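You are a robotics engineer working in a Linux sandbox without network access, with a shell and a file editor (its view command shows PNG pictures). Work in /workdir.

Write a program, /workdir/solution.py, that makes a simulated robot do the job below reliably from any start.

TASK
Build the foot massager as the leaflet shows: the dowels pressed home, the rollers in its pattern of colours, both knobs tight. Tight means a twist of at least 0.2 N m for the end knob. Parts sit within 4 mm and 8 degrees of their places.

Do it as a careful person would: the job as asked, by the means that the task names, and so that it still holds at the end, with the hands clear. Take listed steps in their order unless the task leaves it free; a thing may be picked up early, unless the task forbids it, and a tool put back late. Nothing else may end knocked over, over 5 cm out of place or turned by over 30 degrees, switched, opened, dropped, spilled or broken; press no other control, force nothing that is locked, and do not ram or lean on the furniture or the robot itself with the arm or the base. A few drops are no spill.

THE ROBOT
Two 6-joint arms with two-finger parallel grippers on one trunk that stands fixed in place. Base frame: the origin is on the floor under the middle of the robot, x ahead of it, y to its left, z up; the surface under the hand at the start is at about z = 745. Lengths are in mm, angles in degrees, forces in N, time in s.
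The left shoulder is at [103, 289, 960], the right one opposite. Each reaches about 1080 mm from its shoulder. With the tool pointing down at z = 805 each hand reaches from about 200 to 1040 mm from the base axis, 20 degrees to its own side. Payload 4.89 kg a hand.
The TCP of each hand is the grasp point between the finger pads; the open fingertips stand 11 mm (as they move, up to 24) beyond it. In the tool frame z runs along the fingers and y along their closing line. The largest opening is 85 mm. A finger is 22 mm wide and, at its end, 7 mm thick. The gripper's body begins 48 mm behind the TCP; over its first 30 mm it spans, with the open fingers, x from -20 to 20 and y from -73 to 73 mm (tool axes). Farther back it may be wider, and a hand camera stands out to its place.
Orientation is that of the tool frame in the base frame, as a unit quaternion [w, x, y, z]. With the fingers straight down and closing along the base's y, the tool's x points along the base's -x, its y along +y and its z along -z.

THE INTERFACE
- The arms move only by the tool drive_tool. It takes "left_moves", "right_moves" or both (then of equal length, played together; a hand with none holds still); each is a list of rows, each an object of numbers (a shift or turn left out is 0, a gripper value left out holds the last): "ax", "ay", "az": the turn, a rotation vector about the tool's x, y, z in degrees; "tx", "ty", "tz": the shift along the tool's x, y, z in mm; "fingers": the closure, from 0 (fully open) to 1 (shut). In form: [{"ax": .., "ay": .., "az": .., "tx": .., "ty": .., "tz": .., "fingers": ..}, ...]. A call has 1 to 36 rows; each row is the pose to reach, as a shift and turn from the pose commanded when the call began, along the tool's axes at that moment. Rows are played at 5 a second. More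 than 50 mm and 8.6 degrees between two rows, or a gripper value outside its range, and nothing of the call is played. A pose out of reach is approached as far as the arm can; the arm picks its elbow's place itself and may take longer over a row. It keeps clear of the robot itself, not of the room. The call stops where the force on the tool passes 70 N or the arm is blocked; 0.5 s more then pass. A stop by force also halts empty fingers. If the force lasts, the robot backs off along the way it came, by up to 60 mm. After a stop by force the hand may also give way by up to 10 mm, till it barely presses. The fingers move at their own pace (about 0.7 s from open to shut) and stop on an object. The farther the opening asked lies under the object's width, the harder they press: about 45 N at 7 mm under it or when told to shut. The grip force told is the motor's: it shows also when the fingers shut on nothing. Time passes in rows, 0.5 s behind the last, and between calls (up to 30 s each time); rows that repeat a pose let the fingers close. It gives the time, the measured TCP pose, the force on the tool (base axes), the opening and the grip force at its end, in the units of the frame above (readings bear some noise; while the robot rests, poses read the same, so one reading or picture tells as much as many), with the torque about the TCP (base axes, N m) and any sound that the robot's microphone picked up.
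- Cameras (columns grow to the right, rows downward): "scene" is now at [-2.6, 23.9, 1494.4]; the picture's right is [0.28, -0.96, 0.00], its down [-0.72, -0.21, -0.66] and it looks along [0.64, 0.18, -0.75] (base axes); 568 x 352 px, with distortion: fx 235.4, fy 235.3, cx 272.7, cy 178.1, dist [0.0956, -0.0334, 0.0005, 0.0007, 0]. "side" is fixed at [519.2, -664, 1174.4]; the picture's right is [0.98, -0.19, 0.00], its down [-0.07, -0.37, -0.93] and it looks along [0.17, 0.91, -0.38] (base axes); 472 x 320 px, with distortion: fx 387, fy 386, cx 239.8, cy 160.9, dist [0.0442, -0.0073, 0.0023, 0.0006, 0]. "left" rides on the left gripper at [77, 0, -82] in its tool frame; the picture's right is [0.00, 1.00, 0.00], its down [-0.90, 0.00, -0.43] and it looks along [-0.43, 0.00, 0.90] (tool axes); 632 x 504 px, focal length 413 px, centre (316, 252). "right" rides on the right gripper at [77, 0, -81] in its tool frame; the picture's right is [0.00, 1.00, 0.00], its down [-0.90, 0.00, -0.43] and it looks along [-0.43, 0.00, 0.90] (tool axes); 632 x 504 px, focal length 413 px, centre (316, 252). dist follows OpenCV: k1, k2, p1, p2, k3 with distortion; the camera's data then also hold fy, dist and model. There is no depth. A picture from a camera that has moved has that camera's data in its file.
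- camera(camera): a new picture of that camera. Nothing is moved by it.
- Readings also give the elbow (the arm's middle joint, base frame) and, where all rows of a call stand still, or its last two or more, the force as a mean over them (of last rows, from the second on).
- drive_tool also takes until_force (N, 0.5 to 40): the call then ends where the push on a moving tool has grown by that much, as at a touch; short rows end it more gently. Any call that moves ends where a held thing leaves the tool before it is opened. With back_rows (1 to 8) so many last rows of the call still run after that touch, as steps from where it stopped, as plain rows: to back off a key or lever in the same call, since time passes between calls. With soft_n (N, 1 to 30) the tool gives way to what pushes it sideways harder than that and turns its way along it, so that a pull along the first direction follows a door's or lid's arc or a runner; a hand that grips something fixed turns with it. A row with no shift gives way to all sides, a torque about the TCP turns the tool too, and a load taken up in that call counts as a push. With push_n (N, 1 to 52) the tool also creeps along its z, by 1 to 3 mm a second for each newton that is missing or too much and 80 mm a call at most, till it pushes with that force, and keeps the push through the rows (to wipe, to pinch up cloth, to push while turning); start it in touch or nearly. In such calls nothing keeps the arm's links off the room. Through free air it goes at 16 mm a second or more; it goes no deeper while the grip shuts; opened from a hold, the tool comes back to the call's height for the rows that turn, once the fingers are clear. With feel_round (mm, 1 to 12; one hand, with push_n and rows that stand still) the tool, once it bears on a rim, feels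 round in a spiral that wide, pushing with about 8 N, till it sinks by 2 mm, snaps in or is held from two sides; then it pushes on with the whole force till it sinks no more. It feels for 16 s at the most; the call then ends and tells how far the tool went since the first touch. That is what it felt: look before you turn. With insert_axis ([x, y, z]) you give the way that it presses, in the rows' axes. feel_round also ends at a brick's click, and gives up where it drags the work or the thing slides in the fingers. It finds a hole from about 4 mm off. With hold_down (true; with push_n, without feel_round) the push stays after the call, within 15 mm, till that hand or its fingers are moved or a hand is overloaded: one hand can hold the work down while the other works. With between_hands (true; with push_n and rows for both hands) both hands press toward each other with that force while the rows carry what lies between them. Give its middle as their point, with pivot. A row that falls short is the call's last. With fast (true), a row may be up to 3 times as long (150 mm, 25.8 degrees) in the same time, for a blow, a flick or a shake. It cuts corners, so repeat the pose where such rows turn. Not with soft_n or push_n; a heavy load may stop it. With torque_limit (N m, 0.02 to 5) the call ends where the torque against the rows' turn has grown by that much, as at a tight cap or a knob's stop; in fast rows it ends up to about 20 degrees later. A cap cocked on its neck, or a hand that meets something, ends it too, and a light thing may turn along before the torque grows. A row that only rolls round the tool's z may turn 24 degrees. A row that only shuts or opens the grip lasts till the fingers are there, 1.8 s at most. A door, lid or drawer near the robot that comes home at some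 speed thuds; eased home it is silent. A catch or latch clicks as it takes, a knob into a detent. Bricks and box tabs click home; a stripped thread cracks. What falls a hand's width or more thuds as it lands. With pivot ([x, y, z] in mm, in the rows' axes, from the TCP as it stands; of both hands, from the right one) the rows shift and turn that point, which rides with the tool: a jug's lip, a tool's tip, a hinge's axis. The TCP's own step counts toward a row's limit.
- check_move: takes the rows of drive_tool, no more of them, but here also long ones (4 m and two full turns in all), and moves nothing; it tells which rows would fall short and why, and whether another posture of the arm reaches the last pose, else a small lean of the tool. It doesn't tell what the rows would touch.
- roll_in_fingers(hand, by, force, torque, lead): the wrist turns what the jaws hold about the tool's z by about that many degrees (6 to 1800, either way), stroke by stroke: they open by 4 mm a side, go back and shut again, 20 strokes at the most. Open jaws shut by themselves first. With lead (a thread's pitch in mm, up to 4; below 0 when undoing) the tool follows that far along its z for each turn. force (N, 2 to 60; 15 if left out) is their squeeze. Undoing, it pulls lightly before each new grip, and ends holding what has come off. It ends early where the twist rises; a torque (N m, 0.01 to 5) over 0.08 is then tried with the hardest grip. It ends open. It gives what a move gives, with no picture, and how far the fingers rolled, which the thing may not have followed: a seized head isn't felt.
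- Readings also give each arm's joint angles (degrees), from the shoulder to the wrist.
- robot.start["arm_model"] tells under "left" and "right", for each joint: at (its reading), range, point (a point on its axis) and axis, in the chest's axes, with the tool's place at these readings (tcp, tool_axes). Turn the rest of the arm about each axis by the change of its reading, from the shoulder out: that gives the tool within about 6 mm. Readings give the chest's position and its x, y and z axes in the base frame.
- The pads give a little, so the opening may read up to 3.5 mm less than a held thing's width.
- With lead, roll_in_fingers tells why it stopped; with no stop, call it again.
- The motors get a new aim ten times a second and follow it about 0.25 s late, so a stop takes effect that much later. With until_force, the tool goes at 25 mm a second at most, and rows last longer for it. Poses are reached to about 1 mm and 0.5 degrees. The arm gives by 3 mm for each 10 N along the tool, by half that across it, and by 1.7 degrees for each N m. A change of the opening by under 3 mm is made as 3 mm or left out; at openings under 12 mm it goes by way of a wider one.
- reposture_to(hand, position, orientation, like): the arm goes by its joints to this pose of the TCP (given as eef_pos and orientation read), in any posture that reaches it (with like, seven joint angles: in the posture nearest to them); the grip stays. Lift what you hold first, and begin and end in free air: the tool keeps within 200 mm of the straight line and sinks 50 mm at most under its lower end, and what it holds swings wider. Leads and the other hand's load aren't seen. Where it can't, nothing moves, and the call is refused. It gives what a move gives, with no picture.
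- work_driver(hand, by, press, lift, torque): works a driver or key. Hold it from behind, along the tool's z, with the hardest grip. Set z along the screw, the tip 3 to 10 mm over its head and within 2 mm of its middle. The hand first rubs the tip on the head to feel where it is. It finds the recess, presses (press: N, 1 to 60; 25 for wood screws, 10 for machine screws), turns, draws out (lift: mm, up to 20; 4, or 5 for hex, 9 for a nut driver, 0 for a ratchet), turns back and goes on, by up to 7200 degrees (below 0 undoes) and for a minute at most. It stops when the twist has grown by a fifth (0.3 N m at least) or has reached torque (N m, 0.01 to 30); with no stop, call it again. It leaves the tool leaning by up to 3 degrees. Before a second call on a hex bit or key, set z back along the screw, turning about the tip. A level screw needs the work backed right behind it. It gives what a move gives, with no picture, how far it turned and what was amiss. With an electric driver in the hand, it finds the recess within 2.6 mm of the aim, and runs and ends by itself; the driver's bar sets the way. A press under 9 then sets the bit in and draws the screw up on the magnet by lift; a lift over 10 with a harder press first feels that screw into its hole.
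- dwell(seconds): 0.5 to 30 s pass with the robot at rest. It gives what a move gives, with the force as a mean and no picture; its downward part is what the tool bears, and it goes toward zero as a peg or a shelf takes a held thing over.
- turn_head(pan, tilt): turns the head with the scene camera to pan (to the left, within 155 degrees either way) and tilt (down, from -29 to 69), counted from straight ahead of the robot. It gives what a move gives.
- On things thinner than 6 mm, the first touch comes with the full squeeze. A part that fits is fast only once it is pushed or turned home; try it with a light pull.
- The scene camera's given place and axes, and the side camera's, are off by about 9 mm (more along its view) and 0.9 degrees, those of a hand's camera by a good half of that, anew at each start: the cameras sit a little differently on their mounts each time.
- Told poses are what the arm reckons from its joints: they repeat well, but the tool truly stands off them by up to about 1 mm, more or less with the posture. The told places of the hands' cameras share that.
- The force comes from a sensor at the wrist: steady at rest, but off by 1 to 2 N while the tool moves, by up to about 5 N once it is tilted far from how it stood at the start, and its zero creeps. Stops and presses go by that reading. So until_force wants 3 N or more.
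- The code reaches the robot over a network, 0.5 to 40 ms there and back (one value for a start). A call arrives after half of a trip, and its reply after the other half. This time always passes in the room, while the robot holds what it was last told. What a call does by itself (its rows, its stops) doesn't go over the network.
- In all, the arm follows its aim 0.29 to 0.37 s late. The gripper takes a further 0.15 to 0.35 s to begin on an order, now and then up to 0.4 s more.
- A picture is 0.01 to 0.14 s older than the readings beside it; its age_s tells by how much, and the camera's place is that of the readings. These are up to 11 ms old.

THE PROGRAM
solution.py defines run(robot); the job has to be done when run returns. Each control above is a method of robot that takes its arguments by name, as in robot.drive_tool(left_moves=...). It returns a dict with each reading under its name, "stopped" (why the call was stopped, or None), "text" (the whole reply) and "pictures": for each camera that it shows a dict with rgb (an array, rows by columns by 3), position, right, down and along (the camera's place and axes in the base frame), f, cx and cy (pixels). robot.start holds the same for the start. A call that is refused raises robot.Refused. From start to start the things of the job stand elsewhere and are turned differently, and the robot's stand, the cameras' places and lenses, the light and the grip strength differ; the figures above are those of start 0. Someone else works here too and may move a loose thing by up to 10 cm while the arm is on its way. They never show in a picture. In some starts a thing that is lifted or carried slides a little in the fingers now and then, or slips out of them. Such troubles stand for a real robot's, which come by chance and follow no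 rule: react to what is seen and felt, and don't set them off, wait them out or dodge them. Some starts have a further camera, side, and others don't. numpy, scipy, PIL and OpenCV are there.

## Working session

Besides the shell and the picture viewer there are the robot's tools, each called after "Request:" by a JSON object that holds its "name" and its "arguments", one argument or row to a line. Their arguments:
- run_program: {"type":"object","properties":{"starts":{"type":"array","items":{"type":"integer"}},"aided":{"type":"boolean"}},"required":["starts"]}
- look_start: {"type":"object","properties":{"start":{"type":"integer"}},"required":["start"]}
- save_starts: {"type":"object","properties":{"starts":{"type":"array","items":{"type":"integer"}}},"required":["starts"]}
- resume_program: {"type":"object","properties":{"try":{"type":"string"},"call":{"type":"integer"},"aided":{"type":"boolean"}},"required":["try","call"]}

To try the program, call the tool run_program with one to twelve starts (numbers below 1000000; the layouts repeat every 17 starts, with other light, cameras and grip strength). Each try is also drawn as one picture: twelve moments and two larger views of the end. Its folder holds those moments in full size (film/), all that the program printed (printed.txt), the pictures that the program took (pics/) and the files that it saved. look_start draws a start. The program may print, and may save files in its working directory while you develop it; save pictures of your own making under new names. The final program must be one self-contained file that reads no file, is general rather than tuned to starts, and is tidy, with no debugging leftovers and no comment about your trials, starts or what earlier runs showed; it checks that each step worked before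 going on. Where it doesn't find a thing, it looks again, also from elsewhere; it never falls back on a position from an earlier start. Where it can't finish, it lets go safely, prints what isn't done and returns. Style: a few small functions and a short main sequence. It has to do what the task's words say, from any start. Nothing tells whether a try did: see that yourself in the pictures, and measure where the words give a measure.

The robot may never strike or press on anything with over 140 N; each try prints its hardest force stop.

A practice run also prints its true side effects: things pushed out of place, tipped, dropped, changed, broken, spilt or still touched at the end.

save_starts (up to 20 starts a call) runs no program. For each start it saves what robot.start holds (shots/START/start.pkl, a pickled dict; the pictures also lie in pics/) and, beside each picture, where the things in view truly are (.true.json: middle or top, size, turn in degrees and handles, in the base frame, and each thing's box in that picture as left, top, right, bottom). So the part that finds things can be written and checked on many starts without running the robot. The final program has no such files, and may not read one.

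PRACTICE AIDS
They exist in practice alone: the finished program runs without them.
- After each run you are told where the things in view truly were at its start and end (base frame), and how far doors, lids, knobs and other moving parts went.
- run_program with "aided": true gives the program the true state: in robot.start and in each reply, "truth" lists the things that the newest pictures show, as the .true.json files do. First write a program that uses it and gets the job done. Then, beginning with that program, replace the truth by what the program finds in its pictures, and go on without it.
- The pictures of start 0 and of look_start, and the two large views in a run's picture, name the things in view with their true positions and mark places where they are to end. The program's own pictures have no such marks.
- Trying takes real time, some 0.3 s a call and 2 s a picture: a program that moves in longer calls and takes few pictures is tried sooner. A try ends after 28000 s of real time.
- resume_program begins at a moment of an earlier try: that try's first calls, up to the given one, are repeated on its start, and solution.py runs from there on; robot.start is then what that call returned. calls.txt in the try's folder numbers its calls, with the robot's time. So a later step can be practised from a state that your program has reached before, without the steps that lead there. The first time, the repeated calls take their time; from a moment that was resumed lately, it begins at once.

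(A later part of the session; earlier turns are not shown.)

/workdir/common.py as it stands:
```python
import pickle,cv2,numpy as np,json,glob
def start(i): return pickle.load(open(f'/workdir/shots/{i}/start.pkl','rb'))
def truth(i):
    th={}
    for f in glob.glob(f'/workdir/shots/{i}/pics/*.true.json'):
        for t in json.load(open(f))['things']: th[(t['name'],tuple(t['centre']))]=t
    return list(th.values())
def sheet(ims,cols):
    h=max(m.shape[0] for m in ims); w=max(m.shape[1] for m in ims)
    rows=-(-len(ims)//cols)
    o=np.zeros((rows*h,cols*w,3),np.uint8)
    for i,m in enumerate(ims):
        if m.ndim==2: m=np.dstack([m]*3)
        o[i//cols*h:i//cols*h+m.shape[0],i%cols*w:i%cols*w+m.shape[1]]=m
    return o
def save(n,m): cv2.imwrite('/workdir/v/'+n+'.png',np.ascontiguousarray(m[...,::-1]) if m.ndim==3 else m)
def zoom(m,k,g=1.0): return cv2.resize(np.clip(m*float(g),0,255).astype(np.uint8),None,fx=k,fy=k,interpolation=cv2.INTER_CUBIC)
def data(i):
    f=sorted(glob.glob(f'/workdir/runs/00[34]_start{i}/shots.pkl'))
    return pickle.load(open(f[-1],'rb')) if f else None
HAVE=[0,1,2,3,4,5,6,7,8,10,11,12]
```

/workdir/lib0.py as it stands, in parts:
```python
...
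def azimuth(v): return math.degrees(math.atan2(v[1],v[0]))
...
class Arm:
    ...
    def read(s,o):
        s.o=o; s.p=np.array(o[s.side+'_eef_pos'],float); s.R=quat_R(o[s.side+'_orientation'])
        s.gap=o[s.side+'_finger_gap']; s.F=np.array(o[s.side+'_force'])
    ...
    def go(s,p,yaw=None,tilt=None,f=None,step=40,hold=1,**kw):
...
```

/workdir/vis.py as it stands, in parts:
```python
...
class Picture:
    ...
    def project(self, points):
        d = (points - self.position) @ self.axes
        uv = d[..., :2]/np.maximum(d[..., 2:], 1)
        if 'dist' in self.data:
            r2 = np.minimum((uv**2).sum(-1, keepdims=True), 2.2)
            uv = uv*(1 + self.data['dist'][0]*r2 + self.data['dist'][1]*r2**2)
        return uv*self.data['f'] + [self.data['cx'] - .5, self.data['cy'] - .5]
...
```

Request:
{"name": "resume_program", "arguments": {
  "try": "runs/007_start0",
  "call": 32,
  "aided": true
}}

```text
start 0: the program ran to its end; ended at 147 s after 61 calls; force stops 0; side effects: fm knob1 is still touched; picture: runs/008_start0/film.png
truly, at the start (base frame, mm): massager frame middle [680.0, 165.0, 827.0], turned -90.0 degrees; ribbed roller middle [554.0, 96.0, 765.0], turned -57.0 degrees; ribbed roller middle [883.0, 184.0, 765.0], turned -158.0 degrees; ribbed roller middle [618.0, -5.0, 765.0], turned -3.0 degrees; brown studded roller middle [608.0, 498.0, 760.0], turned -134.0 degrees; red studded roller middle [513.0, 244.0, 760.0], turned 142.0 degrees; brown studded roller middle [592.0, -176.0, 760.0], turned 179.0 degrees; red studded roller middle [895.0, -115.0, 760.0], turned 80.0 degrees; red studded roller middle [588.0, 334.0, 760.0], turned 95.0 degrees; brown studded roller middle [639.0, -114.0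, 760.0], turned 4.0 degrees; red studded roller middle [552.0, -93.0, 760.0], turned -72.0 degrees; brown studded roller middle [788.0, 448.0, 760.0], turned -118.0 degrees; ribbed roller middle [675.0, 421.0, 765.0], turned -11.0 degrees; ribbed roller middle [705.0, -34.0, 765.0], turned -117.0 degrees; ribbed roller middle [751.0, 176.0, 765.0], turned -105.0 degrees; side rail middle [815.0, 245.0, 753.0], turned -90.0 degrees
truly, at the end (base frame, mm): massager frame middle [665.0, 171.0, 827.0], turned -98.0 degrees; ribbed roller middle [554.0, 96.0, 765.0], turned -57.0 degrees; ribbed roller middle [883.0, 184.0, 765.0], turned -158.0 degrees; ribbed roller middle [618.0, -5.0, 765.0], turned -3.0 degrees; brown studded roller middle [608.0, 498.0, 760.0], turned -134.0 degrees; red studded roller middle [513.0, 244.0, 760.0], turned 142.0 degrees; brown studded roller middle [592.0, -176.0, 760.0], turned 179.0 degrees; red studded roller middle [895.0, -115.0, 760.0], turned 80.0 degrees; red studded roller middle [588.0, 334.0, 760.0], turned 95.0 degrees; brown studded roller middle [639.0, -114.0, 760.0], turned 4.0 degrees; red studded roller middle [552.0, -93.0, 760.0], turned -72.0 degrees; brown studded roller middle [788.0, 448.0, 760.0], turned -118.0 degrees; ribbed roller middle [675.0, 421.0, 765.0], turned -11.0 degrees; ribbed roller middle [705.0, -34.0, 765.0], turned -117.0 degrees; ribbed roller middle [751.0, 176.0, 765.0], turned -105.0 degrees; side rail middle [665.0, 171.0, 891.0], turned -97.0 degrees
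```

```bash
cd /workdir && cat runs/008_start0/log.txt | cut -c1-250; python3 -c "
from common import *
S=pickle.load(open('runs/008_start0/shots.pkl','rb'))
print([(i,p['tag']) for i,p in enumerate(S)])
save('b',sheet([zoom(p['rgb'],.6,1.5) for p in S],4))
"
```

```text
start t 50.2 [678.3 246.6 939.5] roll 93.6 yaw 90.0 F [ 0.3 -0.1  1.2] M [-0.01, 0.07, -0.01] gap 28.7 44.6 stopped in row 5 (left hand): the force on the tool changed by as much as w None
first t 51.8 [678.9 247.  937. ] roll 3.8 yaw 0.3 F [1.5 1.6 2.9] M [-0.31, -0.04, 0.03] gap 28.7 44.5  None
grip t 53.4 [678.8 246.7 935.9] roll 3.8 yaw 0.2 F [ 0.  -0.5  0. ] M [0.06, 0.0, 0.01] gap 40.9 0.0  None
back t 55.7 [678.1 248.7 935.6] roll 175.2 yaw 171.9 F [ 0.  -0.5 -0.1] M [0.06, 0.0, -0.02] gap 40.9 0.1  None
grip t 57.4 [677.9 248.5 935.8] roll 175.2 yaw 171.9 F [-0.7 -1.2  0.8] M [0.0, -0.03, 0.01] gap 28.4 44.3  None
turn t 61.7 [679.1 247.5 935. ] roll -94.3 yaw -97.9 F [-0.2 -1.6  3.1] M [0.06, -0.12, 0.02] gap 28.4 45.1  None
grip t 63.7 [678.9 247.4 935. ] roll -94.4 yaw -98.0 F [ 0.5  0.  -0.2] M [-0.01, 0.05, -0.01] gap 41.2 0.1  None
back t 66.8 [678.5 248.3 932.6] roll 175.3 yaw 171.9 F [ 0.2 -0.3 -0.4] M [0.05, 0.04, 0.0] gap 41.2 0.1  None
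grip t 68.3 [678.6 248.5 932.7] roll 175.4 yaw 171.9 F [0.3 0.9 0.3] M [0.04, 0.01, 0.02] gap 28.4 45.1  None
turn t 72.2 [678.7 248.2 931.7] roll -94.5 yaw -98.0 F [0.7 1.2 3.4] M [0.0, -0.02, 0.03] gap 28.4 45.1  None
grip t 74.0 [678.7 248.2 931.8] roll -94.6 yaw -98.1 F [ 0.1 -0.3 -0.2] M [0.03, 0.03, 0.0] gap 41.2 0.1  None
back t 77.1 [678.5 248.2 930.1] roll 175.5 yaw 172.1 F [ 0.2 -0.2 -0.4] M [0.02, 0.03, -0.01] gap 41.2 0.1  None
grip t 78.6 [678.5 248.4 930.2] roll 175.5 yaw 172.1 F [-0.1  0.1 -0.1] M [0.08, -0.02, 0.01] gap 28.4 44.7  None
turn t 82.5 [679.1 248.2 929.2] roll -94.3 yaw -97.9 F [-0.3  0.5  3.5] M [0.02, -0.18, 0.01] gap 28.4 44.6  None
grip t 84.4 [678.9 248.2 929.2] roll -94.4 yaw -97.9 F [ 0.1  0.  -0.5] M [-0.01, -0.01, -0.01] gap 41.2 0.1  None
back t 87.7 [678.9 248.4 927.4] roll 175.2 yaw 171.7 F [-0.1  0.1  0.2] M [-0.03, 0.0, -0.03] gap 41.2 0.1  None
grip t 89.4 [679.  248.5 927.3] roll 175.2 yaw 171.9 F [ 0.1  0.3 -0.1] M [0.02, -0.01, 0.0] gap 28.4 44.5  None
turn t 94.3 [679.1 248.2 926.2] roll -94.7 yaw -98.1 F [-0.4  0.5  4.3] M [0.06, -0.24, 0.01] gap 28.4 44.7  None
grip t 96.2 [678.9 248.2 926.2] roll -94.9 yaw -98.3 F [-0.1  0.  -0.1] M [-0.01, -0.02, -0.02] gap 41.2 0.1  None
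back t 99.3 [678.6 248.4 924.2] roll 175.2 yaw 171.7 F [ 0.1  0.  -0.6] M [-0.01, 0.03, 0.0] gap 41.2 0.1  None
grip t 100.8 [678.6 248.4 924.2] roll 175.3 yaw 171.9 F [ 0.1 -0.3 -0.2] M [0.03, 0.02, 0.01] gap 28.4 45.1  None
turn t 104.3 [679.1 248.3 923.3] roll -94.4 yaw -97.8 F [-0.5 -0.1  3.6] M [-0.03, -0.17, 0.03] gap 28.4 44.9  None
grip t 106.2 [679.  248.3 923.3] roll -94.6 yaw -98.0 F [ 0.   0.1 -0.6] M [-0.02, 0.0, -0.04] gap 41.2 0.0  None
back t 109.3 [678.5 247.9 921.9] roll 175.3 yaw 171.9 F [ 0.2 -0.4  0.3] M [0.03, 0.0, 0.01] gap 41.2 0.1  None
grip t 111.0 [678.6 248.6 923.3] roll 175.3 yaw 171.9 F [-0.3  0.7  3. ] M [0.07, -0.02, -0.02] gap 28.4 44.8  None
turn t 112.0 [678.7 248.3 923.4] roll 168.4 yaw 164.9 F [ 0.1 -1.4  0.6] M [0.16, -0.01, -0.05] gap 28.4 44.8 stopped in row 2 (left hand): the torque grew by the amount asked; the comm None
grip t 113.5 [678.7 248.4 923.4] roll 169.8 yaw 166.4 F [-0.1  0.3 -0.6] M [-0.05, 0.0, 0.0] gap 41.2 0.1  None
back t 114.4 [679.4 249.7 923.1] roll 175.2 yaw 171.9 F [ 0.1 -0.4 -0.2] M [0.05, 0.01, -0.01] gap 41.2 0.0  None
grip t 116.1 [679.5 250.  923.3] roll 175.2 yaw 171.9 F [ 0.4  1.5 -0.3] M [0.06, -0.03, -0.05] gap 28.4 44.9  None
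push t 118.4 [679.5 250.  923.3] roll 175.1 yaw 171.9 F [ 0.7  1.7 11.8] M [0.04, 0.08, -0.05] gap 28.4 44.6  None
tight t 119.5 [679.4 249.8 923.3] roll 171.3 yaw 168.1 F [ 0.6  1.1 12.3] M [-0.02, 0.17, 0.01] gap 28.4 44.6  None
tight t 120.6 [679.3 249.5 923.3] roll 167.5 yaw 164.3 F [ 0.7  0.9 10.5] M [0.05, 0.09, 0.02] gap 28.4 44.7  None
tight t 121.8 [679.3 249.3 923.3] roll 163.6 yaw 160.3 F [-0.1  1.4 12.7] M [0.0, 0.12, 0.03] gap 28.4 44.6  None
tight t 122.8 [679.3 249.2 923.4] roll 159.4 yaw 156.2 F [-1.6 -2.1 12.4] M [0.07, 0.07, 0.02] gap 28.4 44.6  None
tight t 124.0 [679.2 249.  923.4] roll 155.6 yaw 152.3 F [-1.4 -2.3 12.3] M [-0.12, 0.07, 0.02] gap 28.4 45.0  None
tight t 125.1 [679.1 248.8 923.4] roll 151.2 yaw 148.0 F [-1.6 -1.9 12.4] M [-0.16, 0.1, 0.03] gap 28.4 44.4  None
tight t 126.2 [679.3 248.4 923.8] roll 147.3 yaw 144.1 F [-2.3 -0.7 12.4] M [-0.32, -0.01, 0.02] gap 28.4 45.1  None
tight t 127.3 [679.1 248.2 923.7] roll 143.6 yaw 140.3 F [-1.4 -1.8 11.6] M [-0.13, 0.08, 0.03] gap 28.4 44.6  None
tight t 128.4 [678.9 248.1 923.7] roll 139.5 yaw 136.3 F [-1.  -4.3 11.8] M [-0.16, 0.08, 0.06] gap 28.4 44.6  None
tight t 129.6 [678.8 248.  923.7] roll 135.5 yaw 132.2 F [-2.4 -4.3 12.8] M [-0.22, 0.08, 0.05] gap 28.4 45.0  None
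tight t 130.7 [679.1 248.1 923.8] roll 131.5 yaw 128.3 F [-3.3 -1.6 12.9] M [-0.3, 0.14, 0.04] gap 28.4 44.7  None
tight t 131.8 [678.8 248.1 923.7] roll 127.4 yaw 124.1 F [-3.3 -1.6 12.6] M [-0.19, 0.13, 0.06] gap 28.4 44.5  None
dwell t 133.3 [678.8 248.1 923.7] roll 127.3 yaw 124.0 F [-3.5 -1.5 12.8] M [-0.31, 0.14, 0.0] gap 28.4 45.2  None
undo t 134.4 [679.1 248.2 923.7] roll 131.1 yaw 127.8 F [-3.1 -2.1 11.4] M [-0.01, 0.08, -0.04] gap 28.4 44.9  None
undo t 135.6 [679.  248.4 923.7] roll 135.1 yaw 131.8 F [-1.1 -0.4 12.6] M [-0.32, 0.11, -0.04] gap 28.4 44.1  None
undo t 136.7 [679.1 248.6 923.7] roll 139.1 yaw 135.8 F [-0.3 -2.3 10.5] M [-0.16, 0.11, -0.03] gap 28.4 44.3  None
undo t 137.8 [679.3 248.8 923.7] roll 143.1 yaw 139.9 F [-1.3 -1.9 12.9] M [-0.21, 0.01, -0.03] gap 28.4 44.8  None
undo t 138.9 [679.2 248.9 923.4] roll 147.1 yaw 143.9 F [-1.  -0.6 12.3] M [-0.37, 0.04, -0.03] gap 28.4 45.1  None
undo t 140.0 [679.4 249.1 923.4] roll 151.2 yaw 148.0 F [-1.  -2.4 12.6] M [-0.11, 0.03, -0.05] gap 28.4 45.0  None
undo t 141.1 [679.4 249.3 923.4] roll 155.0 yaw 151.9 F [ 1.3 -0.4  9.6] M [-0.11, 0.02, -0.03] gap 28.4 44.8  None
undo t 142.2 [679.8 249.7 923.4] roll 159.2 yaw 156.0 F [ 0.1  1.9 12.3] M [0.0, 0.06, -0.05] gap 28.4 44.9  None
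undo t 143.3 [680.  249.9 923.4] roll 163.0 yaw 160.0 F [ 0.1  1.9 11.5] M [-0.1, -0.09, -0.04] gap 28.4 45.0  None
undo t 144.4 [680.  250.1 923.4] roll 167.2 yaw 164.0 F [ 0.7  2.6 11.9] M [-0.19, -0.08, -0.05] gap 28.4 44.9  None
undo t 145.5 [679.8 250.2 923.3] roll 170.9 yaw 167.7 F [ 0.2  2.2 12.3] M [0.05, -0.05, -0.05] gap 28.4 45.4  None
undo t 146.6 [679.9 250.5 923.4] roll 175.0 yaw 171.9 F [ 0.3  1.7 11.7] M [0.1, -0.05, -0.04] gap 28.4 44.8  None
[(0, 't'), (1, 't'), (2, 'seated'), (3, 'tight'), (4, 'tight'), (5, 'tight'), (6, 'undone')]
```

View /workdir/v/b.png

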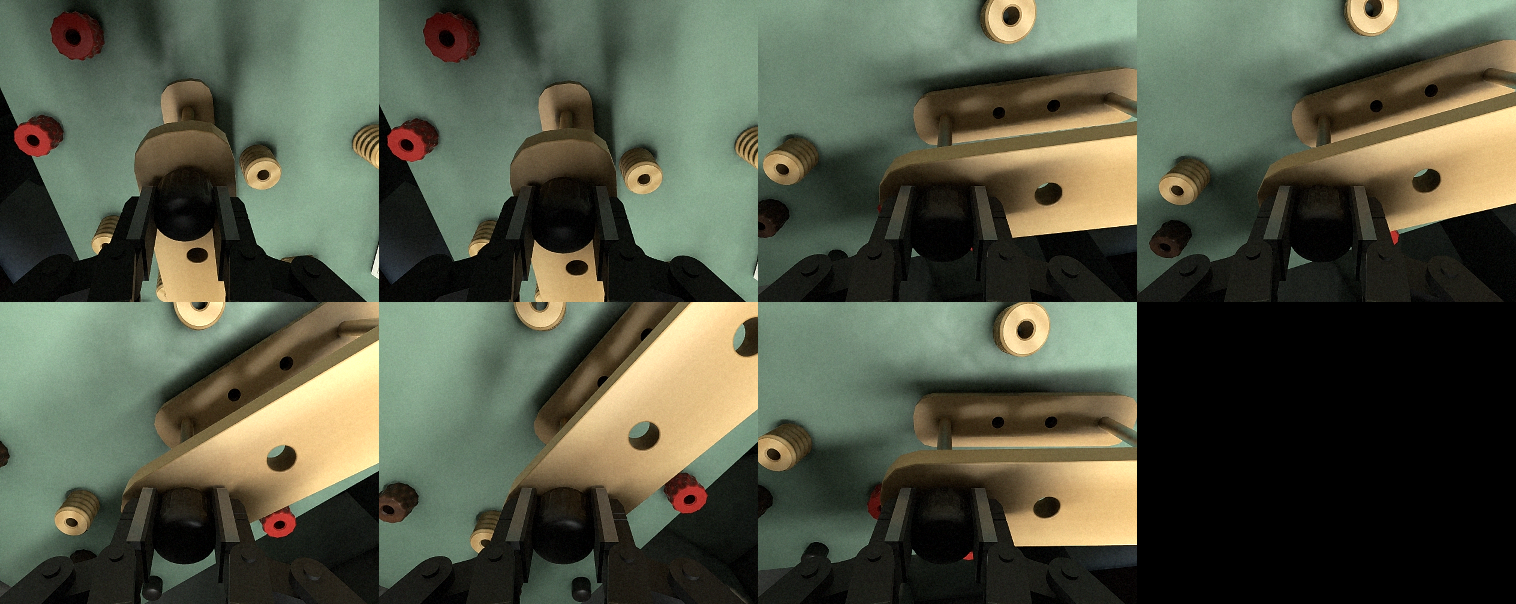

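```bash
cd /workdir && cat > exp5.py <<'E'
def run(robot):
    L=Arm(robot,'left')
    shots=[]; log=open('log.txt','w')
    def say(tag,o):
        L.read(o)
        print(tag,L.p,'roll',o['left_joint angles'][-1],'F',L.F,'M',o['left_moment'],'gap',L.gap,(o['stopped'] or '')[:60],o.get('heard') or '',file=log,flush=True); return o
    def snap(tag):
        shots.append(dict(L.snap(),tag=tag)); print('   frame',[(t['centre'],t['yaw']) for t in shots[-1]['truth'] if 'frame' in t['name']],file=log)
    def roll(tag,by,step=24,f=None,**kw):
        n=math.ceil(abs(by)/step); rows=[dict(az=by*(k+1)/n) for k in range(n)]
        return say(tag,robot.drive_tool(left_moves=rows,**kw))
    def grip(f): L.read(robot.drive_tool(left_moves=[{'fingers':f}]*2))
    def regrip(z):
        grip(.52); by=L.o['left_joint angles'][-1]-165; n=math.ceil(abs(by)/24)
        L.read(robot.drive_tool(left_moves=[dict(az=by*(k+1)/n) for k in range(n)]))
        L.yaw=azimuth(-L.R[:,0]); L.go([678.8,246.3,z]); grip(1)
    o=roll('first',250,push_n=4,torque_limit=.1)
    for k in range(14):
        regrip(L.p[2]); z=L.p[2]
        o=roll('turn from %.1f'%z,330,push_n=4,torque_limit=.1); 
        if k%3==0: snap('t')
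        if o['stopped']: break
    snap('seated')
    regrip(L.p[2])
    say('push',robot.drive_tool(left_moves=[{}]*8,push_n=12))
    for k in range(16):
        o=roll('tight',3,step=1.5,push_n=12)
        if k%2: snap('tight')
    say('dwell',robot.dwell(seconds=1))
    for k in range(16):
        o=roll('undo',-3,step=1.5,push_n=12)
    snap('undone')
    pickle.dump(shots,open('shots.pkl','wb'))
E
cat lib0.py exp5.py > solution.py
```

```text
(no output)
```

Request:
{"name": "resume_program", "arguments": {
  "try": "runs/007_start0",
  "call": 32,
  "aided": true
}}

```text
start 0: the program ran to its end; ended at 181 s after 81 calls; force stops 0; side effects: fm knob1 is still touched; picture: runs/009_start0/film.png
truly, at the start (base frame, mm): massager frame middle [680.0, 165.0, 827.0], turned -90.0 degrees; ribbed roller middle [554.0, 96.0, 765.0], turned -57.0 degrees; ribbed roller middle [883.0, 184.0, 765.0], turned -158.0 degrees; ribbed roller middle [618.0, -5.0, 765.0], turned -3.0 degrees; brown studded roller middle [608.0, 498.0, 760.0], turned -134.0 degrees; red studded roller middle [513.0, 244.0, 760.0], turned 142.0 degrees; brown studded roller middle [592.0, -176.0, 760.0], turned 179.0 degrees; red studded roller middle [895.0, -115.0, 760.0], turned 80.0 degrees; red studded roller middle [588.0, 334.0, 760.0], turned 95.0 degrees; brown studded roller middle [639.0, -114.0, 760.0], turned 4.0 degrees; red studded roller middle [552.0, -93.0, 760.0], turned -72.0 degrees; brown studded roller middle [788.0, 448.0, 760.0], turned -118.0 degrees; ribbed roller middle [675.0, 421.0, 765.0], turned -11.0 degrees; ribbed roller middle [705.0, -34.0, 765.0], turned -117.0 degrees; ribbed roller middle [751.0, 176.0, 765.0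], turned -105.0 degrees; side rail middle [815.0, 245.0, 753.0], turned -90.0 degrees
truly, at the end (base frame, mm): massager frame middle [668.0, 167.0, 827.0], turned -98.0 degrees; ribbed roller middle [554.0, 96.0, 765.0], turned -57.0 degrees; ribbed roller middle [883.0, 184.0, 765.0], turned -158.0 degrees; ribbed roller middle [618.0, -5.0, 765.0], turned -3.0 degrees; brown studded roller middle [608.0, 498.0, 760.0], turned -134.0 degrees; red studded roller middle [513.0, 244.0, 760.0], turned 142.0 degrees; brown studded roller middle [592.0, -176.0, 760.0], turned 179.0 degrees; red studded roller middle [895.0, -115.0, 760.0], turned 80.0 degrees; red studded roller middle [588.0, 334.0, 760.0], turned 95.0 degrees; brown studded roller middle [639.0, -114.0, 760.0], turned 4.0 degrees; red studded roller middle [552.0, -93.0, 760.0], turned -72.0 degrees; brown studded roller middle [788.0, 448.0, 760.0], turned -118.0 degrees; ribbed roller middle [675.0, 421.0, 765.0], turned -11.0 degrees; ribbed roller middle [705.0, -34.0, 765.0], turned -117.0 degrees; ribbed roller middle [751.0, 176.0, 765.0], turned -105.0 degrees; side rail middle [668.0, 168.0, 891.0], turned -98.0 degrees
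```

```bash
cd /workdir && cat runs/009_start0/log.txt | cut -c1-200
```

```text
first [679.4 247.  936.4] roll -156.3 F [1.1 1.7 3.5] M [-0.24, -0.17, 0.03] gap 28.7  
turn from 936.8 [679.4 246.1 936.1] roll -164.7 F [0.9 0.9 4. ] M [-0.01, 0.01, 0.02] gap 28.7  
   frame [([679.0, 165.0, 827.0], -90.0)]
turn from 935.9 [679.  245.8 934.8] roll -165.0 F [ 0.2 -1.3  4. ] M [0.04, 0.05, 0.01] gap 28.7  
turn from 934.5 [678.7 245.5 933.5] roll -165.1 F [ 0.5 -1.9  3.7] M [0.05, 0.04, 0.01] gap 28.4  
turn from 933.9 [678.7 246.4 932.6] roll -164.8 F [-1.2  0.5  4. ] M [0.0, 0.09, 0.05] gap 28.7  
   frame [([681.0, 166.0, 827.0], -89.0)]
turn from 932.4 [678.5 246.  931.3] roll -165.1 F [-0.3 -1.5  4. ] M [0.04, 0.08, 0.0] gap 28.7  
turn from 931.3 [678.9 245.5 930.4] roll -119.0 F [-0.1  0.  -0.3] M [0.01, -0.04, -0.07] gap 28.4 stopped in row 14 (left hand): the torque grew by the amount 
   frame [([685.0, 166.0, 827.0], -86.0)]
push [679.3 246.5 930.5] roll 164.8 F [-1.   0.4 11.8] M [0.03, 0.04, -0.07] gap 28.7  
tight [679.5 246.5 930.5] roll 162.7 F [-3.   0.3 11.7] M [-0.13, 0.04, 0.35] gap 28.7  
tight [679.4 246.5 930.4] roll 159.6 F [-2.3 -0.5 12.4] M [-0.01, 0.08, 0.37] gap 28.7  
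   frame [([685.0, 166.0, 827.0], -86.0)]
tight [679.6 246.4 930.1] roll 156.6 F [-2.4 -0.2 12. ] M [-0.07, 0.02, 0.31] gap 28.7  
tight [679.5 246.3 929.7] roll 153.3 F [ 0.1  0.7 11.2] M [-0.03, 0.04, 0.26] gap 28.7  
   frame [([685.0, 166.0, 827.0], -86.0)]
tight [679.5 246.3 929.4] roll 150.2 F [-0.5  0.8 11. ] M [-0.04, -0.02, 0.19] gap 28.7  
tight [679.6 246.2 929.2] roll 147.5 F [-0.5  0.9 11.6] M [-0.07, -0.03, 0.38] gap 28.4  
   frame [([685.0, 166.0, 827.0], -86.0)]
tight [679.7 246.3 929.2] roll 144.8 F [-0.3  0.5 11.6] M [0.0, 0.04, 0.42] gap 28.4  
tight [679.4 246.2 929.1] roll 141.5 F [-0.2 -2.2 12.5] M [0.02, 0.07, 0.26] gap 28.4  
   frame [([683.0, 166.0, 827.0], -87.0)]
tight [679.6 246.6 929.1] roll 138.9 F [-2.9  0.8 12.5] M [-0.01, 0.13, 0.47] gap 28.4  
tight [679.3 246.7 928.9] roll 135.8 F [-1.7  0.2 12. ] M [0.04, 0.17, 0.46] gap 28.4  
   frame [([679.0, 166.0, 827.0], -90.0)]
tight [679.6 247.1 928.9] roll 133.0 F [-1.1  0.3 12. ] M [0.07, 0.15, 0.44] gap 28.4  
tight [679.4 246.8 928.8] roll 129.6 F [-1.   0.1 12.1] M [-0.16, 0.17, 0.47] gap 28.4  
   frame [([674.0, 167.0, 827.0], -93.0)]
tight [679.2 247.  928.8] roll 126.8 F [-0.3  0.8 11.8] M [0.03, 0.17, 0.49] gap 28.4  
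tight [679.6 246.7 928.7] roll 123.7 F [ 0.   0.2 11.6] M [0.09, 0.12, 0.4] gap 28.4  
   frame [([667.0, 167.0, 827.0], -99.0)]
tight [679.4 246.9 928.7] roll 120.8 F [-2.1  0.5 14.2] M [-0.07, 0.19, 0.49] gap 28.4  
tight [679.7 246.8 928.7] roll 118.1 F [ 0.4  1.9 11.2] M [-0.06, 0.08, 0.59] gap 28.7  
   frame [([660.0, 169.0, 827.0], -104.0)]
dwell [679.5 246.9 928.7] roll 117.7 F [-0.1  0.4 11.5] M [-0.03, 0.14, 0.41] gap 28.7  
undo [679.6 246.8 928.5] roll 119.4 F [ 0.   1.1 11.3] M [0.01, -0.04, -0.29] gap 28.4  
undo [679.6 246.7 928.4] roll 122.1 F [-0.1  0.7 13.2] M [0.07, 0.05, -0.44] gap 28.4  
undo [680.  246.7 928.3] roll 124.7 F [ 0.5  0.8 13.8] M [0.03, -0.05, -0.52] gap 28.4  
undo [680.4 246.6 928.1] roll 127.8 F [ 0.4  0.9 11.6] M [0.12, -0.1, -0.5] gap 28.4  
undo [680.7 246.6 928.1] roll 131.1 F [-0.1  1.3 12.4] M [-0.07, -0.08, -0.4] gap 28.4  
undo [680.5 246.7 928.1] roll 134.1 F [ 2.9  1.9 10.4] M [-0.07, -0.1, -0.35] gap 28.4  
undo [680.2 246.8 928.1] roll 137.3 F [ 2.1  1.7 11.5] M [-0.08, 0.18, -0.36] gap 28.4  
undo [680.5 246.7 928.1] roll 140.6 F [ 2.4  1.7 12.1] M [0.34, -0.15, -0.18] gap 28.4  
undo [680.5 246.8 928.1] roll 143.4 F [ 2.4  0.2 11.9] M [0.26, -0.1, -0.22] gap 28.4  
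undo [680.2 246.8 928.1] roll 146.6 F [ 2.   2.  11.3] M [0.14, 0.03, -0.11] gap 28.4  
undo [680.6 246.8 928. ] roll 149.6 F [ 0.2  0.1 12.2] M [0.3, -0.04, -0.12] gap 28.4  
undo [680.6 246.8 928. ] roll 152.7 F [ 1.6  1.1 11.6] M [0.33, -0.04, -0.03] gap 28.4  
undo [680.6 246.9 928. ] roll 155.9 F [ 1.   1.7 11.6] M [-0.12, -0.04, 0.0] gap 28.4  
undo [680.5 246.9 928. ] roll 158.8 F [ 0.5  1.  12.1] M [-0.02, 0.12, -0.03] gap 28.4  
undo [680.4 246.9 928. ] roll 161.8 F [ 2.2  1.6 11.6] M [0.02, -0.08, -0.05] gap 28.4  
undo [680.2 247.  928.1] roll 164.7 F [ 2.   1.1 12.1] M [0.03, 0.04, -0.02] gap 28.4  
   frame [([668.0, 167.0, 827.0], -98.0)]
```

```bash
cd /workdir
ls runs/007_start0 runs/007_start0/pics | head -20; df -h /workdir | tail -1; cat runs/007_start0/pics/*_left.json | head -c 700
cat > t3.py <<'E'
from common import *
from vis import *
ims=[]
for i in range(17):
    s=start(i); pic=Picture(s['pictures']['scene'])
    g=np.stack([*np.meshgrid(np.arange(1400,0,-6.),np.arange(1000,-1400,-6.),indexing='ij')],-1); g=np.dstack([g,np.full(g.shape[:2],745.)])
    uv=pic.project(g)
    rgb=read(pic.rgb,uv).astype('u1'); w=read(pic.warm,uv); l=read(pic.light,uv); b=read(pic.blue,uv)
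    m=(w<.08)&(b<.12)&(l>.5)
    o=zoom(rgb,1,1.2); o[m]=o[m]*.5+[0,120,0]
    ims.append(o)
save('a',sheet(ims,4))
E
python3 t3.py
```

```text
runs/007_start0:
calls.txt
film
film.png
log.txt
pics
printed.txt
shots.pkl
solution.py

runs/007_start0/pics:
000_left.json
000_left.png
000_right.json
000_right.png
000_scene.json
000_scene.png
000_side.json
000_side.png
006_left.json
/dev/vda        252G  2.0G   80G   3% /
{"position": [422.2, 422.2, 1140.4], "right": [0.0019, 1.0, 0.0009], "down": [0.9023, -0.0021, 0.431], "along": [0.431, -0.0001, -0.9023], "f": 413.3, "cx": 316.0, "cy": 252.0, "age_s": 0.049}{"position": [812.6, 168.6, 932.1], "right": [-1.0, -0.0005, 0.0003], "down": [-0.0002, 0.9023, 0.4311], "along": [-0.0004, 0.4311, -0.9023], "f": 413.3, "cx": 316.0, "cy": 252.0, "age_s": 0.023}{"position": [811.6, 168.8, 850.7], "right": [-1.0, 0.0001, -0.0029], "down": [-0.0012, 0.9061, 0.4229], "along": [0.0026, 0.4229, -0.9061], "f": 413.3, "cx": 316.0, "cy": 252.0, "age_s": 0.022}{"position": [812.8, 167.5, 1040.9], "right": [-1.0, 0.0005, 0.0082], "down": [0.004, 0.9, 0.4358], "along": [-0.0071, 
```

View /workdir/v/a.png

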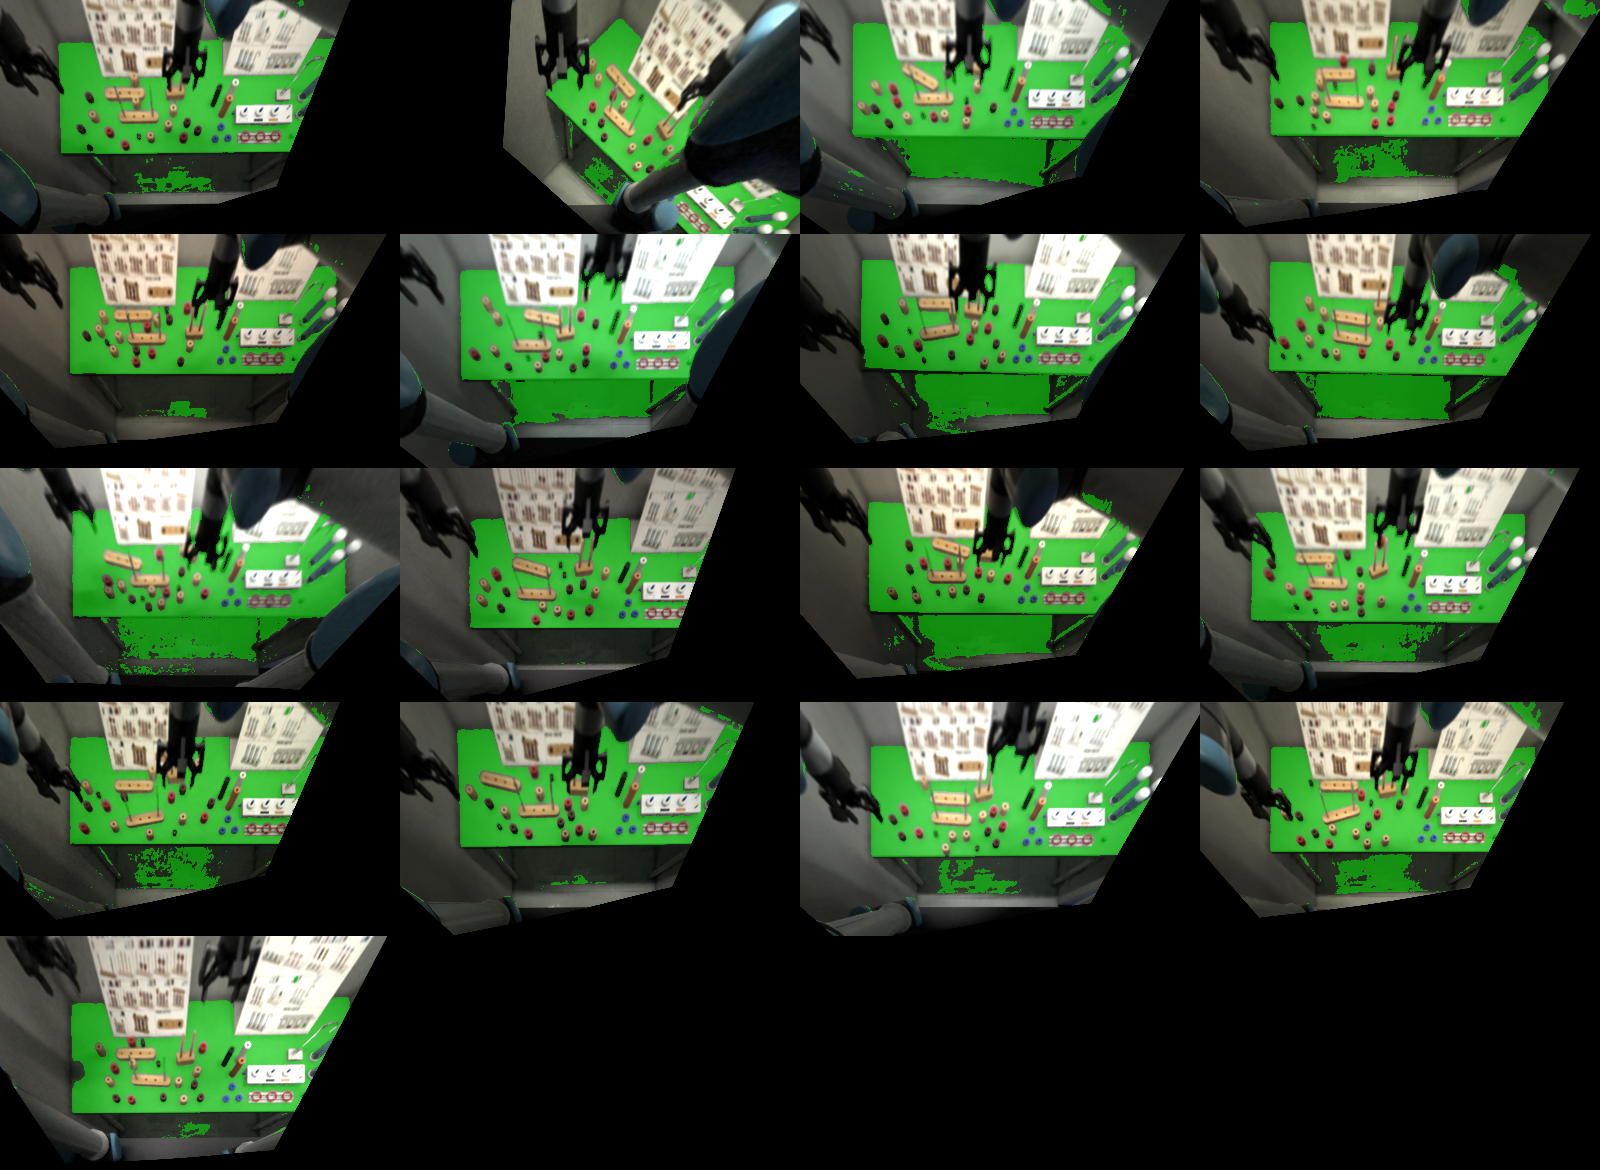

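```bash
cd /workdir && mkdir -p src && cat > src/a_head.py <<'E'
"""Builds the foot massager: dowels, rollers in the leaflet's pattern, side rail, knobs.

Lengths are in mm, angles in degrees, forces in N. A pose is a 4 x 4 matrix; that of a part
has its origin in the middle of the underside, with z up.
"""
import math
from collections import namedtuple
from itertools import product

import cv2
import numpy as np
from scipy.optimize import least_squares
from scipy.spatial.transform import Rotation

UP = np.array([0., 0., 1.])
TABLE = 745.
DOWELS, RODS = (27, -27), (81, -81)                     # along the frame, left one first
BASE_TOP, SHOULDER, DOWEL_TOP, ROD_TOP = 16, 138, 150, 164      # above the table
PITCH = 1.25
STUDDED_LAYERS = [('brown', 'red'), ('red', 'brown')] * 2
RIBBED_LAYERS = [('ribbed', 'ribbed')] * 3


class Setback(Exception):
    """A step went wrong in a way that a fresh look and another attempt may put right."""


# ---------------------------------------------------------------- geometry

def wrap(angle):
    return (angle + 180) % 360 - 180


def heading(angle):
    return np.array([math.cos(math.radians(angle)), math.sin(math.radians(angle)), 0.])


def azimuth(vector):
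    return math.degrees(math.atan2(vector[1], vector[0]))


def pose(place=(0, 0, 0), turn=(0, 0, 0)):
    """The pose at a place, turned by a rotation vector."""
    matrix = np.eye(4)
    matrix[:3, :3], matrix[:3, 3] = cv2.Rodrigues(np.radians(np.array(turn, float)))[0], place
    return matrix


def inverse(matrix):
    return np.linalg.inv(matrix)


def carry(matrix, points):
    return np.asarray(points) @ matrix[:3, :3].T + matrix[:3, 3]


def place_of(matrix):
    return matrix[:3, 3].copy()


def yaw_of(matrix):
    return azimuth(matrix[:3, 0])


def circle(radius, z, x=0):
    return np.array([radius * heading(a) + [x, 0, z] for a in range(0, 360, 10)])


def cylinder(radius, bottom, top, x=0):
    return np.vstack([circle(radius, bottom, x), circle(radius, top, x)])


def slab(length, width, radius, z):
    corner = np.array([radius * heading(a) + [length / 2 - radius, width / 2 - radius, z] for a in (0, 30, 60, 90)])
    return np.vstack([corner * [i, j, 1] for i, j in product((1, -1), repeat=2)])


def box(*spans):
    return np.array(list(product(*spans)), float)


E
cat > src/b_vision.py <<'E'
# ---------------------------------------------------------------- pictures

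class Picture:
    """A camera picture with its pose and its colours relative to the green table top."""

    def __init__(self, data, mount=pose(), tool=None):
        self.data, self.tool = data, tool
        self.told = pose(data['position'])
        self.told[:3, :3] = np.column_stack([data['right'], data['down'], data['along']])
        self.pose = self.told @ mount
        self.rgb = cv2.GaussianBlur(data['rgb'].astype('f4'), (0, 0), .8)
        red, green, blue = cv2.split(cv2.GaussianBlur(self.rgb, (0, 0), .9) + 3)
        warm, cold = np.log(red / green), np.log(blue / green)
        lit = (green > np.percentile(green, 30)) & (cold < .15)
        top = lit & (warm < np.percentile(warm[lit], 8) + .07)
        self.warm, self.cold = warm - np.median(warm[top]), cold - np.median(cold[top])
        self.light = green / np.median(green[top])
        around = cv2.morphologyEx(np.minimum(self.light, 1), cv2.MORPH_CLOSE, np.ones((61, 61)))
        self.table = ((self.warm < .11) & (self.cold < .2) & (self.light > .5 * around)).astype('f4')
        self.shown = np.ones_like(self.table)

    def pixels(self, points):
        """Where points given in the camera's own frame appear."""
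        ray = points[..., :2] / np.maximum(points[..., 2:], 1)
        if 'dist' in self.data:
            square = np.minimum((ray ** 2).sum(-1, keepdims=True), 2.2)
            ray = ray * (1 + self.data['dist'][0] * square + self.data['dist'][1] * square ** 2)
        return ray * self.data['f'] + [self.data['cx'] - .5, self.data['cy'] - .5]

    def project(self, points):
        return self.pixels(carry(inverse(self.pose), points))

    def at(self, layer, points):
        return sample(layer, self.project(points))

    def hide(self, body):
        """Marks what lies behind a convex body as not shown."""
        cv2.fillConvexPoly(self.shown, cv2.convexHull(self.project(body).clip(-3000, 3000).astype('i4')), 0)


def sample(layer, pixels, how=cv2.INTER_LINEAR):
    return cv2.remap(layer, np.atleast_2d(pixels).reshape(-1, pixels.shape[-2], 2).astype('f4'), None, how)


# An outline is a convex body with the mix of red, green and blue that is greater inside than around it.
BRIGHT, HOLE, DARK, WARM, ANY = (1, 0, 0), (-1, 0, 0), (0, -1, 0), (2, -2, 0), None
Edge = namedtuple('Edge', 'points normals pixels tried')


def trace(picture, in_camera, body, cue, reach):
    """Finds the edge of a body within some pixels of where it is expected."""
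    corners = picture.pixels(carry(in_camera, body))
    ring = cv2.convexHull(corners.astype('f4'), returnPoints=False)[:, 0]
    ring = np.r_[ring, ring[0]]
    way = np.r_[0, np.cumsum(np.linalg.norm(np.diff(corners[ring], axis=0), axis=1))]
    stops = np.linspace(0, way[-1], int(np.clip(way[-1] / 2.5, 16, 240)), endpoint=False)
    side = np.searchsorted(way, stops, 'right') - 1
    share = ((stops - way[side]) / np.diff(way)[side])[:, None]
    points = body[ring[side]] * (1 - share) + body[ring[side + 1]] * share
    normals = np.diff(corners[ring], axis=0)[side, ::-1] * [1, -1] / np.diff(way)[side, None]
    steps = np.arange(-reach - 1.5, reach + 1.6, .5)
    expected = picture.pixels(carry(in_camera, points))
    lines = expected[:, None] + normals[:, None] * steps[:, None]
    rgb = sample(picture.rgb, lines, cv2.INTER_CUBIC)
    fall = (rgb[:, :-4] - rgb[:, 4:]) / (rgb.mean((1, 2), keepdims=True) + 10)
    fall = fall @ cue if cue else np.linalg.norm(fall, axis=2) / 1.5
    low, mid, high = fall[:, :-2], fall[:, 1:-1], fall[:, 2:]
    peaks = mid * (mid > .08) * (mid >= low) * (mid >= high) * np.exp(-.5 * (steps[3:-3] / reach) ** 2)
    best = np.arange(len(stops)), peaks.argmax(1)
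    offset = steps[3:-3][best[1]] + .25 * (low - high)[best] / np.minimum((low + high - 2 * mid)[best], -1e-6)
    shown = sample(picture.shown, lines, cv2.INTER_NEAREST).all(1)
    good = shown & (peaks[best] > 0)
    return Edge(points[good], normals[good], (expected + normals * offset[:, None])[good], shown.sum())


def fit(views, placing, spread, reaches):
    """Fits unknowns of the given spread, so that the outlines of each (picture, outlines) meet its edges.

    placing(unknowns) gives the pose of each view's outlines in its camera.
    Returns the unknowns and, for each view and outline, how many edge points agree and how many were tried.
    """
    spread = np.array(spread, float)
    x = np.zeros(len(spread))

    def misses(x):
        return [[((picture.pixels(carry(placed, edge.points)) - edge.pixels) * edge.normals).sum(1) for edge in found]
                for (picture, _), placed, found in zip(views, placing(x * spread), edges)]

    def cost(x):
        miss = np.concatenate([part for view in misses(x) for part in view]) * 4 / reach
        return np.r_[np.sign(miss) * np.sqrt(np.log1p(miss ** 2)), 2 * x]

    for reach in reaches:
        edges = [[trace(picture, placed, body, cue, reach) for body, cue in outlines]
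                 for (picture, outlines), placed in zip(views, placing(x * spread))]
        x = least_squares(cost, x, method='lm', xtol=1e-4, ftol=1e-4).x
    return x * spread, [np.array([[(abs(miss) < 1.3).sum(), edge.tried] for miss, edge in zip(*view)])
                        for view in zip(misses(x), edges)]


def locate(pictures, outlines, guess, spread=(5, 5, 0, 0, 0, 0), reaches=(8, 4, 2)):
    """Refines a pose (spread: shift and turn in its own axes); also tells what share of its outlines is seen."""
    free = np.flatnonzero(spread)
    cameras = [inverse(picture.pose) for picture in pictures]

    def moved(x):
        change = np.zeros(6)
        change[free] = x
        return guess @ pose(change[:3], change[3:])

    x, counts = fit([(picture, outlines) for picture in pictures], lambda x: cameras @ moved(x),
                    np.array(spread)[free], reaches)
    agreed, tried = np.sum(counts, axis=(0, 1))
    return moved(x), agreed / max(tried, 30)


E
cat > src/c_parts.py <<'E'
# ---------------------------------------------------------------- the parts

Kind = namedtuple('Kind', 'length width height outlines')


def roller(height):
    return Kind(39, 39, height, [(cylinder(19, 0, height), WARM), (circle(7, height), HOLE)])


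PLANK = [(slab(226, 54, 20, 16), BRIGHT)]
KINDS = {
    'frame': Kind(226, 54, 16, PLANK + [(circle(6.2, 16, x), HOLE) for x in DOWELS]),
    'rail': Kind(226, 54, 16, PLANK + [(circle(6.8, 16, x), HOLE) for x in DOWELS]
                 + [(circle(4.8, 16, x), HOLE) for x in RODS]),
    'stand': Kind(105, 50, 27, [(slab(105, 50, 5, 27), BRIGHT)]),
    'dowel': Kind(12, 12, 143, [(cylinder(6, 25, 143), WARM)]),
    'knob': Kind(28, 28, 22, [(cylinder(14, 0, 20), DARK)]),
    'ribbed': roller(40), 'red': roller(30), 'brown': roller(30),
}


E
cat > t4.py <<'E'
from common import *
for f in ('a_head','b_vision','c_parts'): exec(open(f'src/{f}.py').read())
np.set_printoptions(suppress=True,precision=2,linewidth=220)
def grid(table,us,vs,z=0):
    return carry(table,np.stack(np.meshgrid(us,vs,[z],indexing='ij'),-1)[:,:,0])
def find_table(scene):
    us,vs=np.arange(100,1300,5.),np.arange(-1000,1000,5.)
    def green(yaw): return scene.at(scene.table*np.minimum(scene.light,1)**2,grid(pose(UP*TABLE,UP*yaw),us,vs))
    def rise(p): return p[3:]-p[:-3]
    yaw=max(np.arange(-70,70,.5),key=lambda a:rise(green(a).sum(1)).max())
    front=rise(green(yaw).sum(1)).argmax()
    g=grid(pose(UP*TABLE,UP*yaw),us[front+3:front+80],vs)
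    prof=scene.at(scene.table,g).mean(0)
    left=np.flatnonzero(prof>.3).max()
    wood=(scene.at(scene.warm,g)>.3)&(scene.at(scene.light,g)>.8)
    return yaw,us[front]+7.5,vs[left]+2.5,np.median(vs[np.nonzero(wood)[1]])
for i in range(17):
    s=start(i); r=find_table(Picture(s['pictures']['scene']))
    T=np.array([t['centre'] for t in truth(i)]); L=carry(pose(turn=-UP*r[0]),T); f=L[['frame' in t['name'] for t in truth(i)]][0]
    print(i,r,'frame u',round(f[0]-r[1]),'v',round(f[1]-r[3]),'parts u',(L[:,0].min()-r[1]).round(),(L[:,0].max()-r[1]).round(),'v',(L[:,1].min()-r[3]).round(),(L[:,1].max()-r[3]).round(),'wall gap',(r[2]-L[:,1].max()).round(),'kit-wall',r[2]-r[3])
E
python3 t4.py | sed 's/np.float64//g'; grep -n "touch\|push\|^open" runs/006_start0/log.txt | head -12 | cut -c1-230
```

```text
0 ((0.5), (487.5), (642.5), (140.0)) frame u 194 v 19 parts u 28.0 406.0 v -321.0 353.0 wall gap 150.0 kit-wall 502.5
1 ((-44.5), (512.5), (687.5), (255.0)) frame u 201 v -21 parts u 64.0 379.0 v -433.0 315.0 wall gap 117.0 kit-wall 432.5
2 ((-0.5), (582.5), (697.5), (190.0)) frame u 197 v 21 parts u 45.0 344.0 v -326.0 419.0 wall gap 88.0 kit-wall 507.5
3 ((0.0), (592.5), (587.5), (95.0)) frame u 162 v 51 parts u 36.0 392.0 v -250.0 427.0 wall gap 66.0 kit-wall 492.5
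4 ((0.0), (567.5), (587.5), (125.0)) frame u 212 v -10 parts u 66.0 388.0 v -267.0 347.0 wall gap 116.0 kit-wall 462.5
5 ((0.0), (532.5), (997.5), (55.0)) frame u 184 v 150 parts u 44.0 464.0 v -226.0 486.0 wall gap 456.0 kit-wall 942.5
6 ((-1.5), (577.5), (662.5), (-15.0)) frame u 215 v 206 parts u 34.0 380.0 v -157.0 531.0 wall gap 147.0 kit-wall 677.5
7 ((-1.0), (572.5), (602.5), (60.0)) frame u 192 v 42 parts u 86.0 420.0 v -315.0 437.0 wall gap 106.0 kit-wall 542.5
8 ((0.0), (517.5), (842.5), (60.0)) frame u 212 v 55 parts u 52.0 362.0 v -318.0 303.0 wall gap 480.0 kit-wall 782.5
9 ((0.0), (447.5), (587.5), (140.0)) frame u 172 v 39 parts u 16.0 328.0 v -364.0 355.0 wall gap 92.0 kit-wall 447.5
10 ((-0.5), (537.5), (602.5), (40.0)) frame u 191 v 81 parts u 55.0 475.0 v -279.0 395.0 wall gap 167.0 kit-wall 562.5
11 ((-0.5), (487.5), (702.5), (200.0)) frame u 202 v 31 parts u 27.0 450.0 v -280.0 373.0 wall gap 129.0 kit-wall 502.5
12 ((0.0), (552.5), (587.5), (135.0)) frame u 164 v -4 parts u 64.0 468.0 v -395.0 351.0 wall gap 102.0 kit-wall 452.5
13 ((1.0), (542.5), (637.5), (100.0)) frame u 173 v 61 parts u 23.0 382.0 v -237.0 432.0 wall gap 106.0 kit-wall 537.5
14 ((0.5), (482.5), (577.5), (20.0)) frame u 201 v 78 parts u 20.0 404.0 v -225.0 418.0 wall gap 139.0 kit-wall 557.5
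15 ((0.0), (507.5), (582.5), (80.0)) frame u 238 v 72 parts u 50.0 414.0 v -307.0 398.0 wall gap 104.0 kit-wall 502.5
16 ((0.5), (347.5), (572.5), (80.0)) frame u 163 v 24 parts u 40.0 382.0 v -278.0 311.0 wall gap 181.0 kit-wall 492.5
5:touch t 24.5 [680.9 191.6 900. ] F [ 0.1 -0.1  0.8] M [0.0, -0.01, -0.01] gap 11.6 44.7 stopped in row 6 (left hand): the force on the tool changed by as much as was asked; the commanded pose now lies on the row's line, as far a
6:push15 t 41.8 [681.5 189.1 899.6] F [-0.5  1.6  7.8] M [0.13, 0.11, 0.0] gap 11.6 44.4 None ['the left tool went since the first touch: [0.7, -2.7, -0.6]']
7:push30 t 44.1 [682.4 188.  896.5] F [-2.6  0.6 25. ] M [0.06, 0.35, -0.01] gap 11.6 45.1 None []
8:push45 t 46.4 [682.3 188.  870.1] F [-3.8  0.2 27.6] M [0.0, 0.37, 0.01] gap 11.6 45.2 None []
9:push52 t 48.7 [682.9 188.1 858.1] F [-8.5  1.7 51.6] M [-0.02, 0.83, -0.02] gap 11.6 44.7 None []
10:open t 51.3 [686.5 187.4 857.8] F [-0.4  0.6 47.6] M [-0.07, 0.01, 0.01] gap 34.3 0.1 None []
15:touch t 72.0 [680.6 137.8 897.2] F [ 0.9  0.1 -1.7] M [-0.08, 0.01, -0.05] gap 11.6 45.0 stopped in row 6 (left hand): the force on the tool changed by as much as was asked; the commanded pose now lies on the row's line, as far
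16:push15 t 89.3 [682.4 139.2 893. ] F [ 0.1 -0.5  8.9] M [0.04, 0.05, -0.09] gap 11.6 44.4 None ['the left tool went since the first touch: [1.4, 1.3, -3.9]']
17:push30 t 91.6 [686.9 137.7 888.4] F [-1.1 -0.4 28.2] M [-0.06, 0.27, -0.02] gap 11.6 44.8 None ['heard: snap']
18:push45 t 93.9 [689.7 136.4 880.7] F [-4.3  0.9 39.2] M [-0.09, 0.12, -0.01] gap 11.6 44.6 None []
19:push52 t 96.2 [696.  134.6 853.8] F [-7.6  2.6 39.9] M [-0.1, 0.33, -0.1] gap 11.6 44.6 None []
20:open t 98.8 [697.3 136.2 847.4] F [-1.1  5.4 27.5] M [-0.3, 0.21, -0.1] gap 33.7 0.2 None []
```

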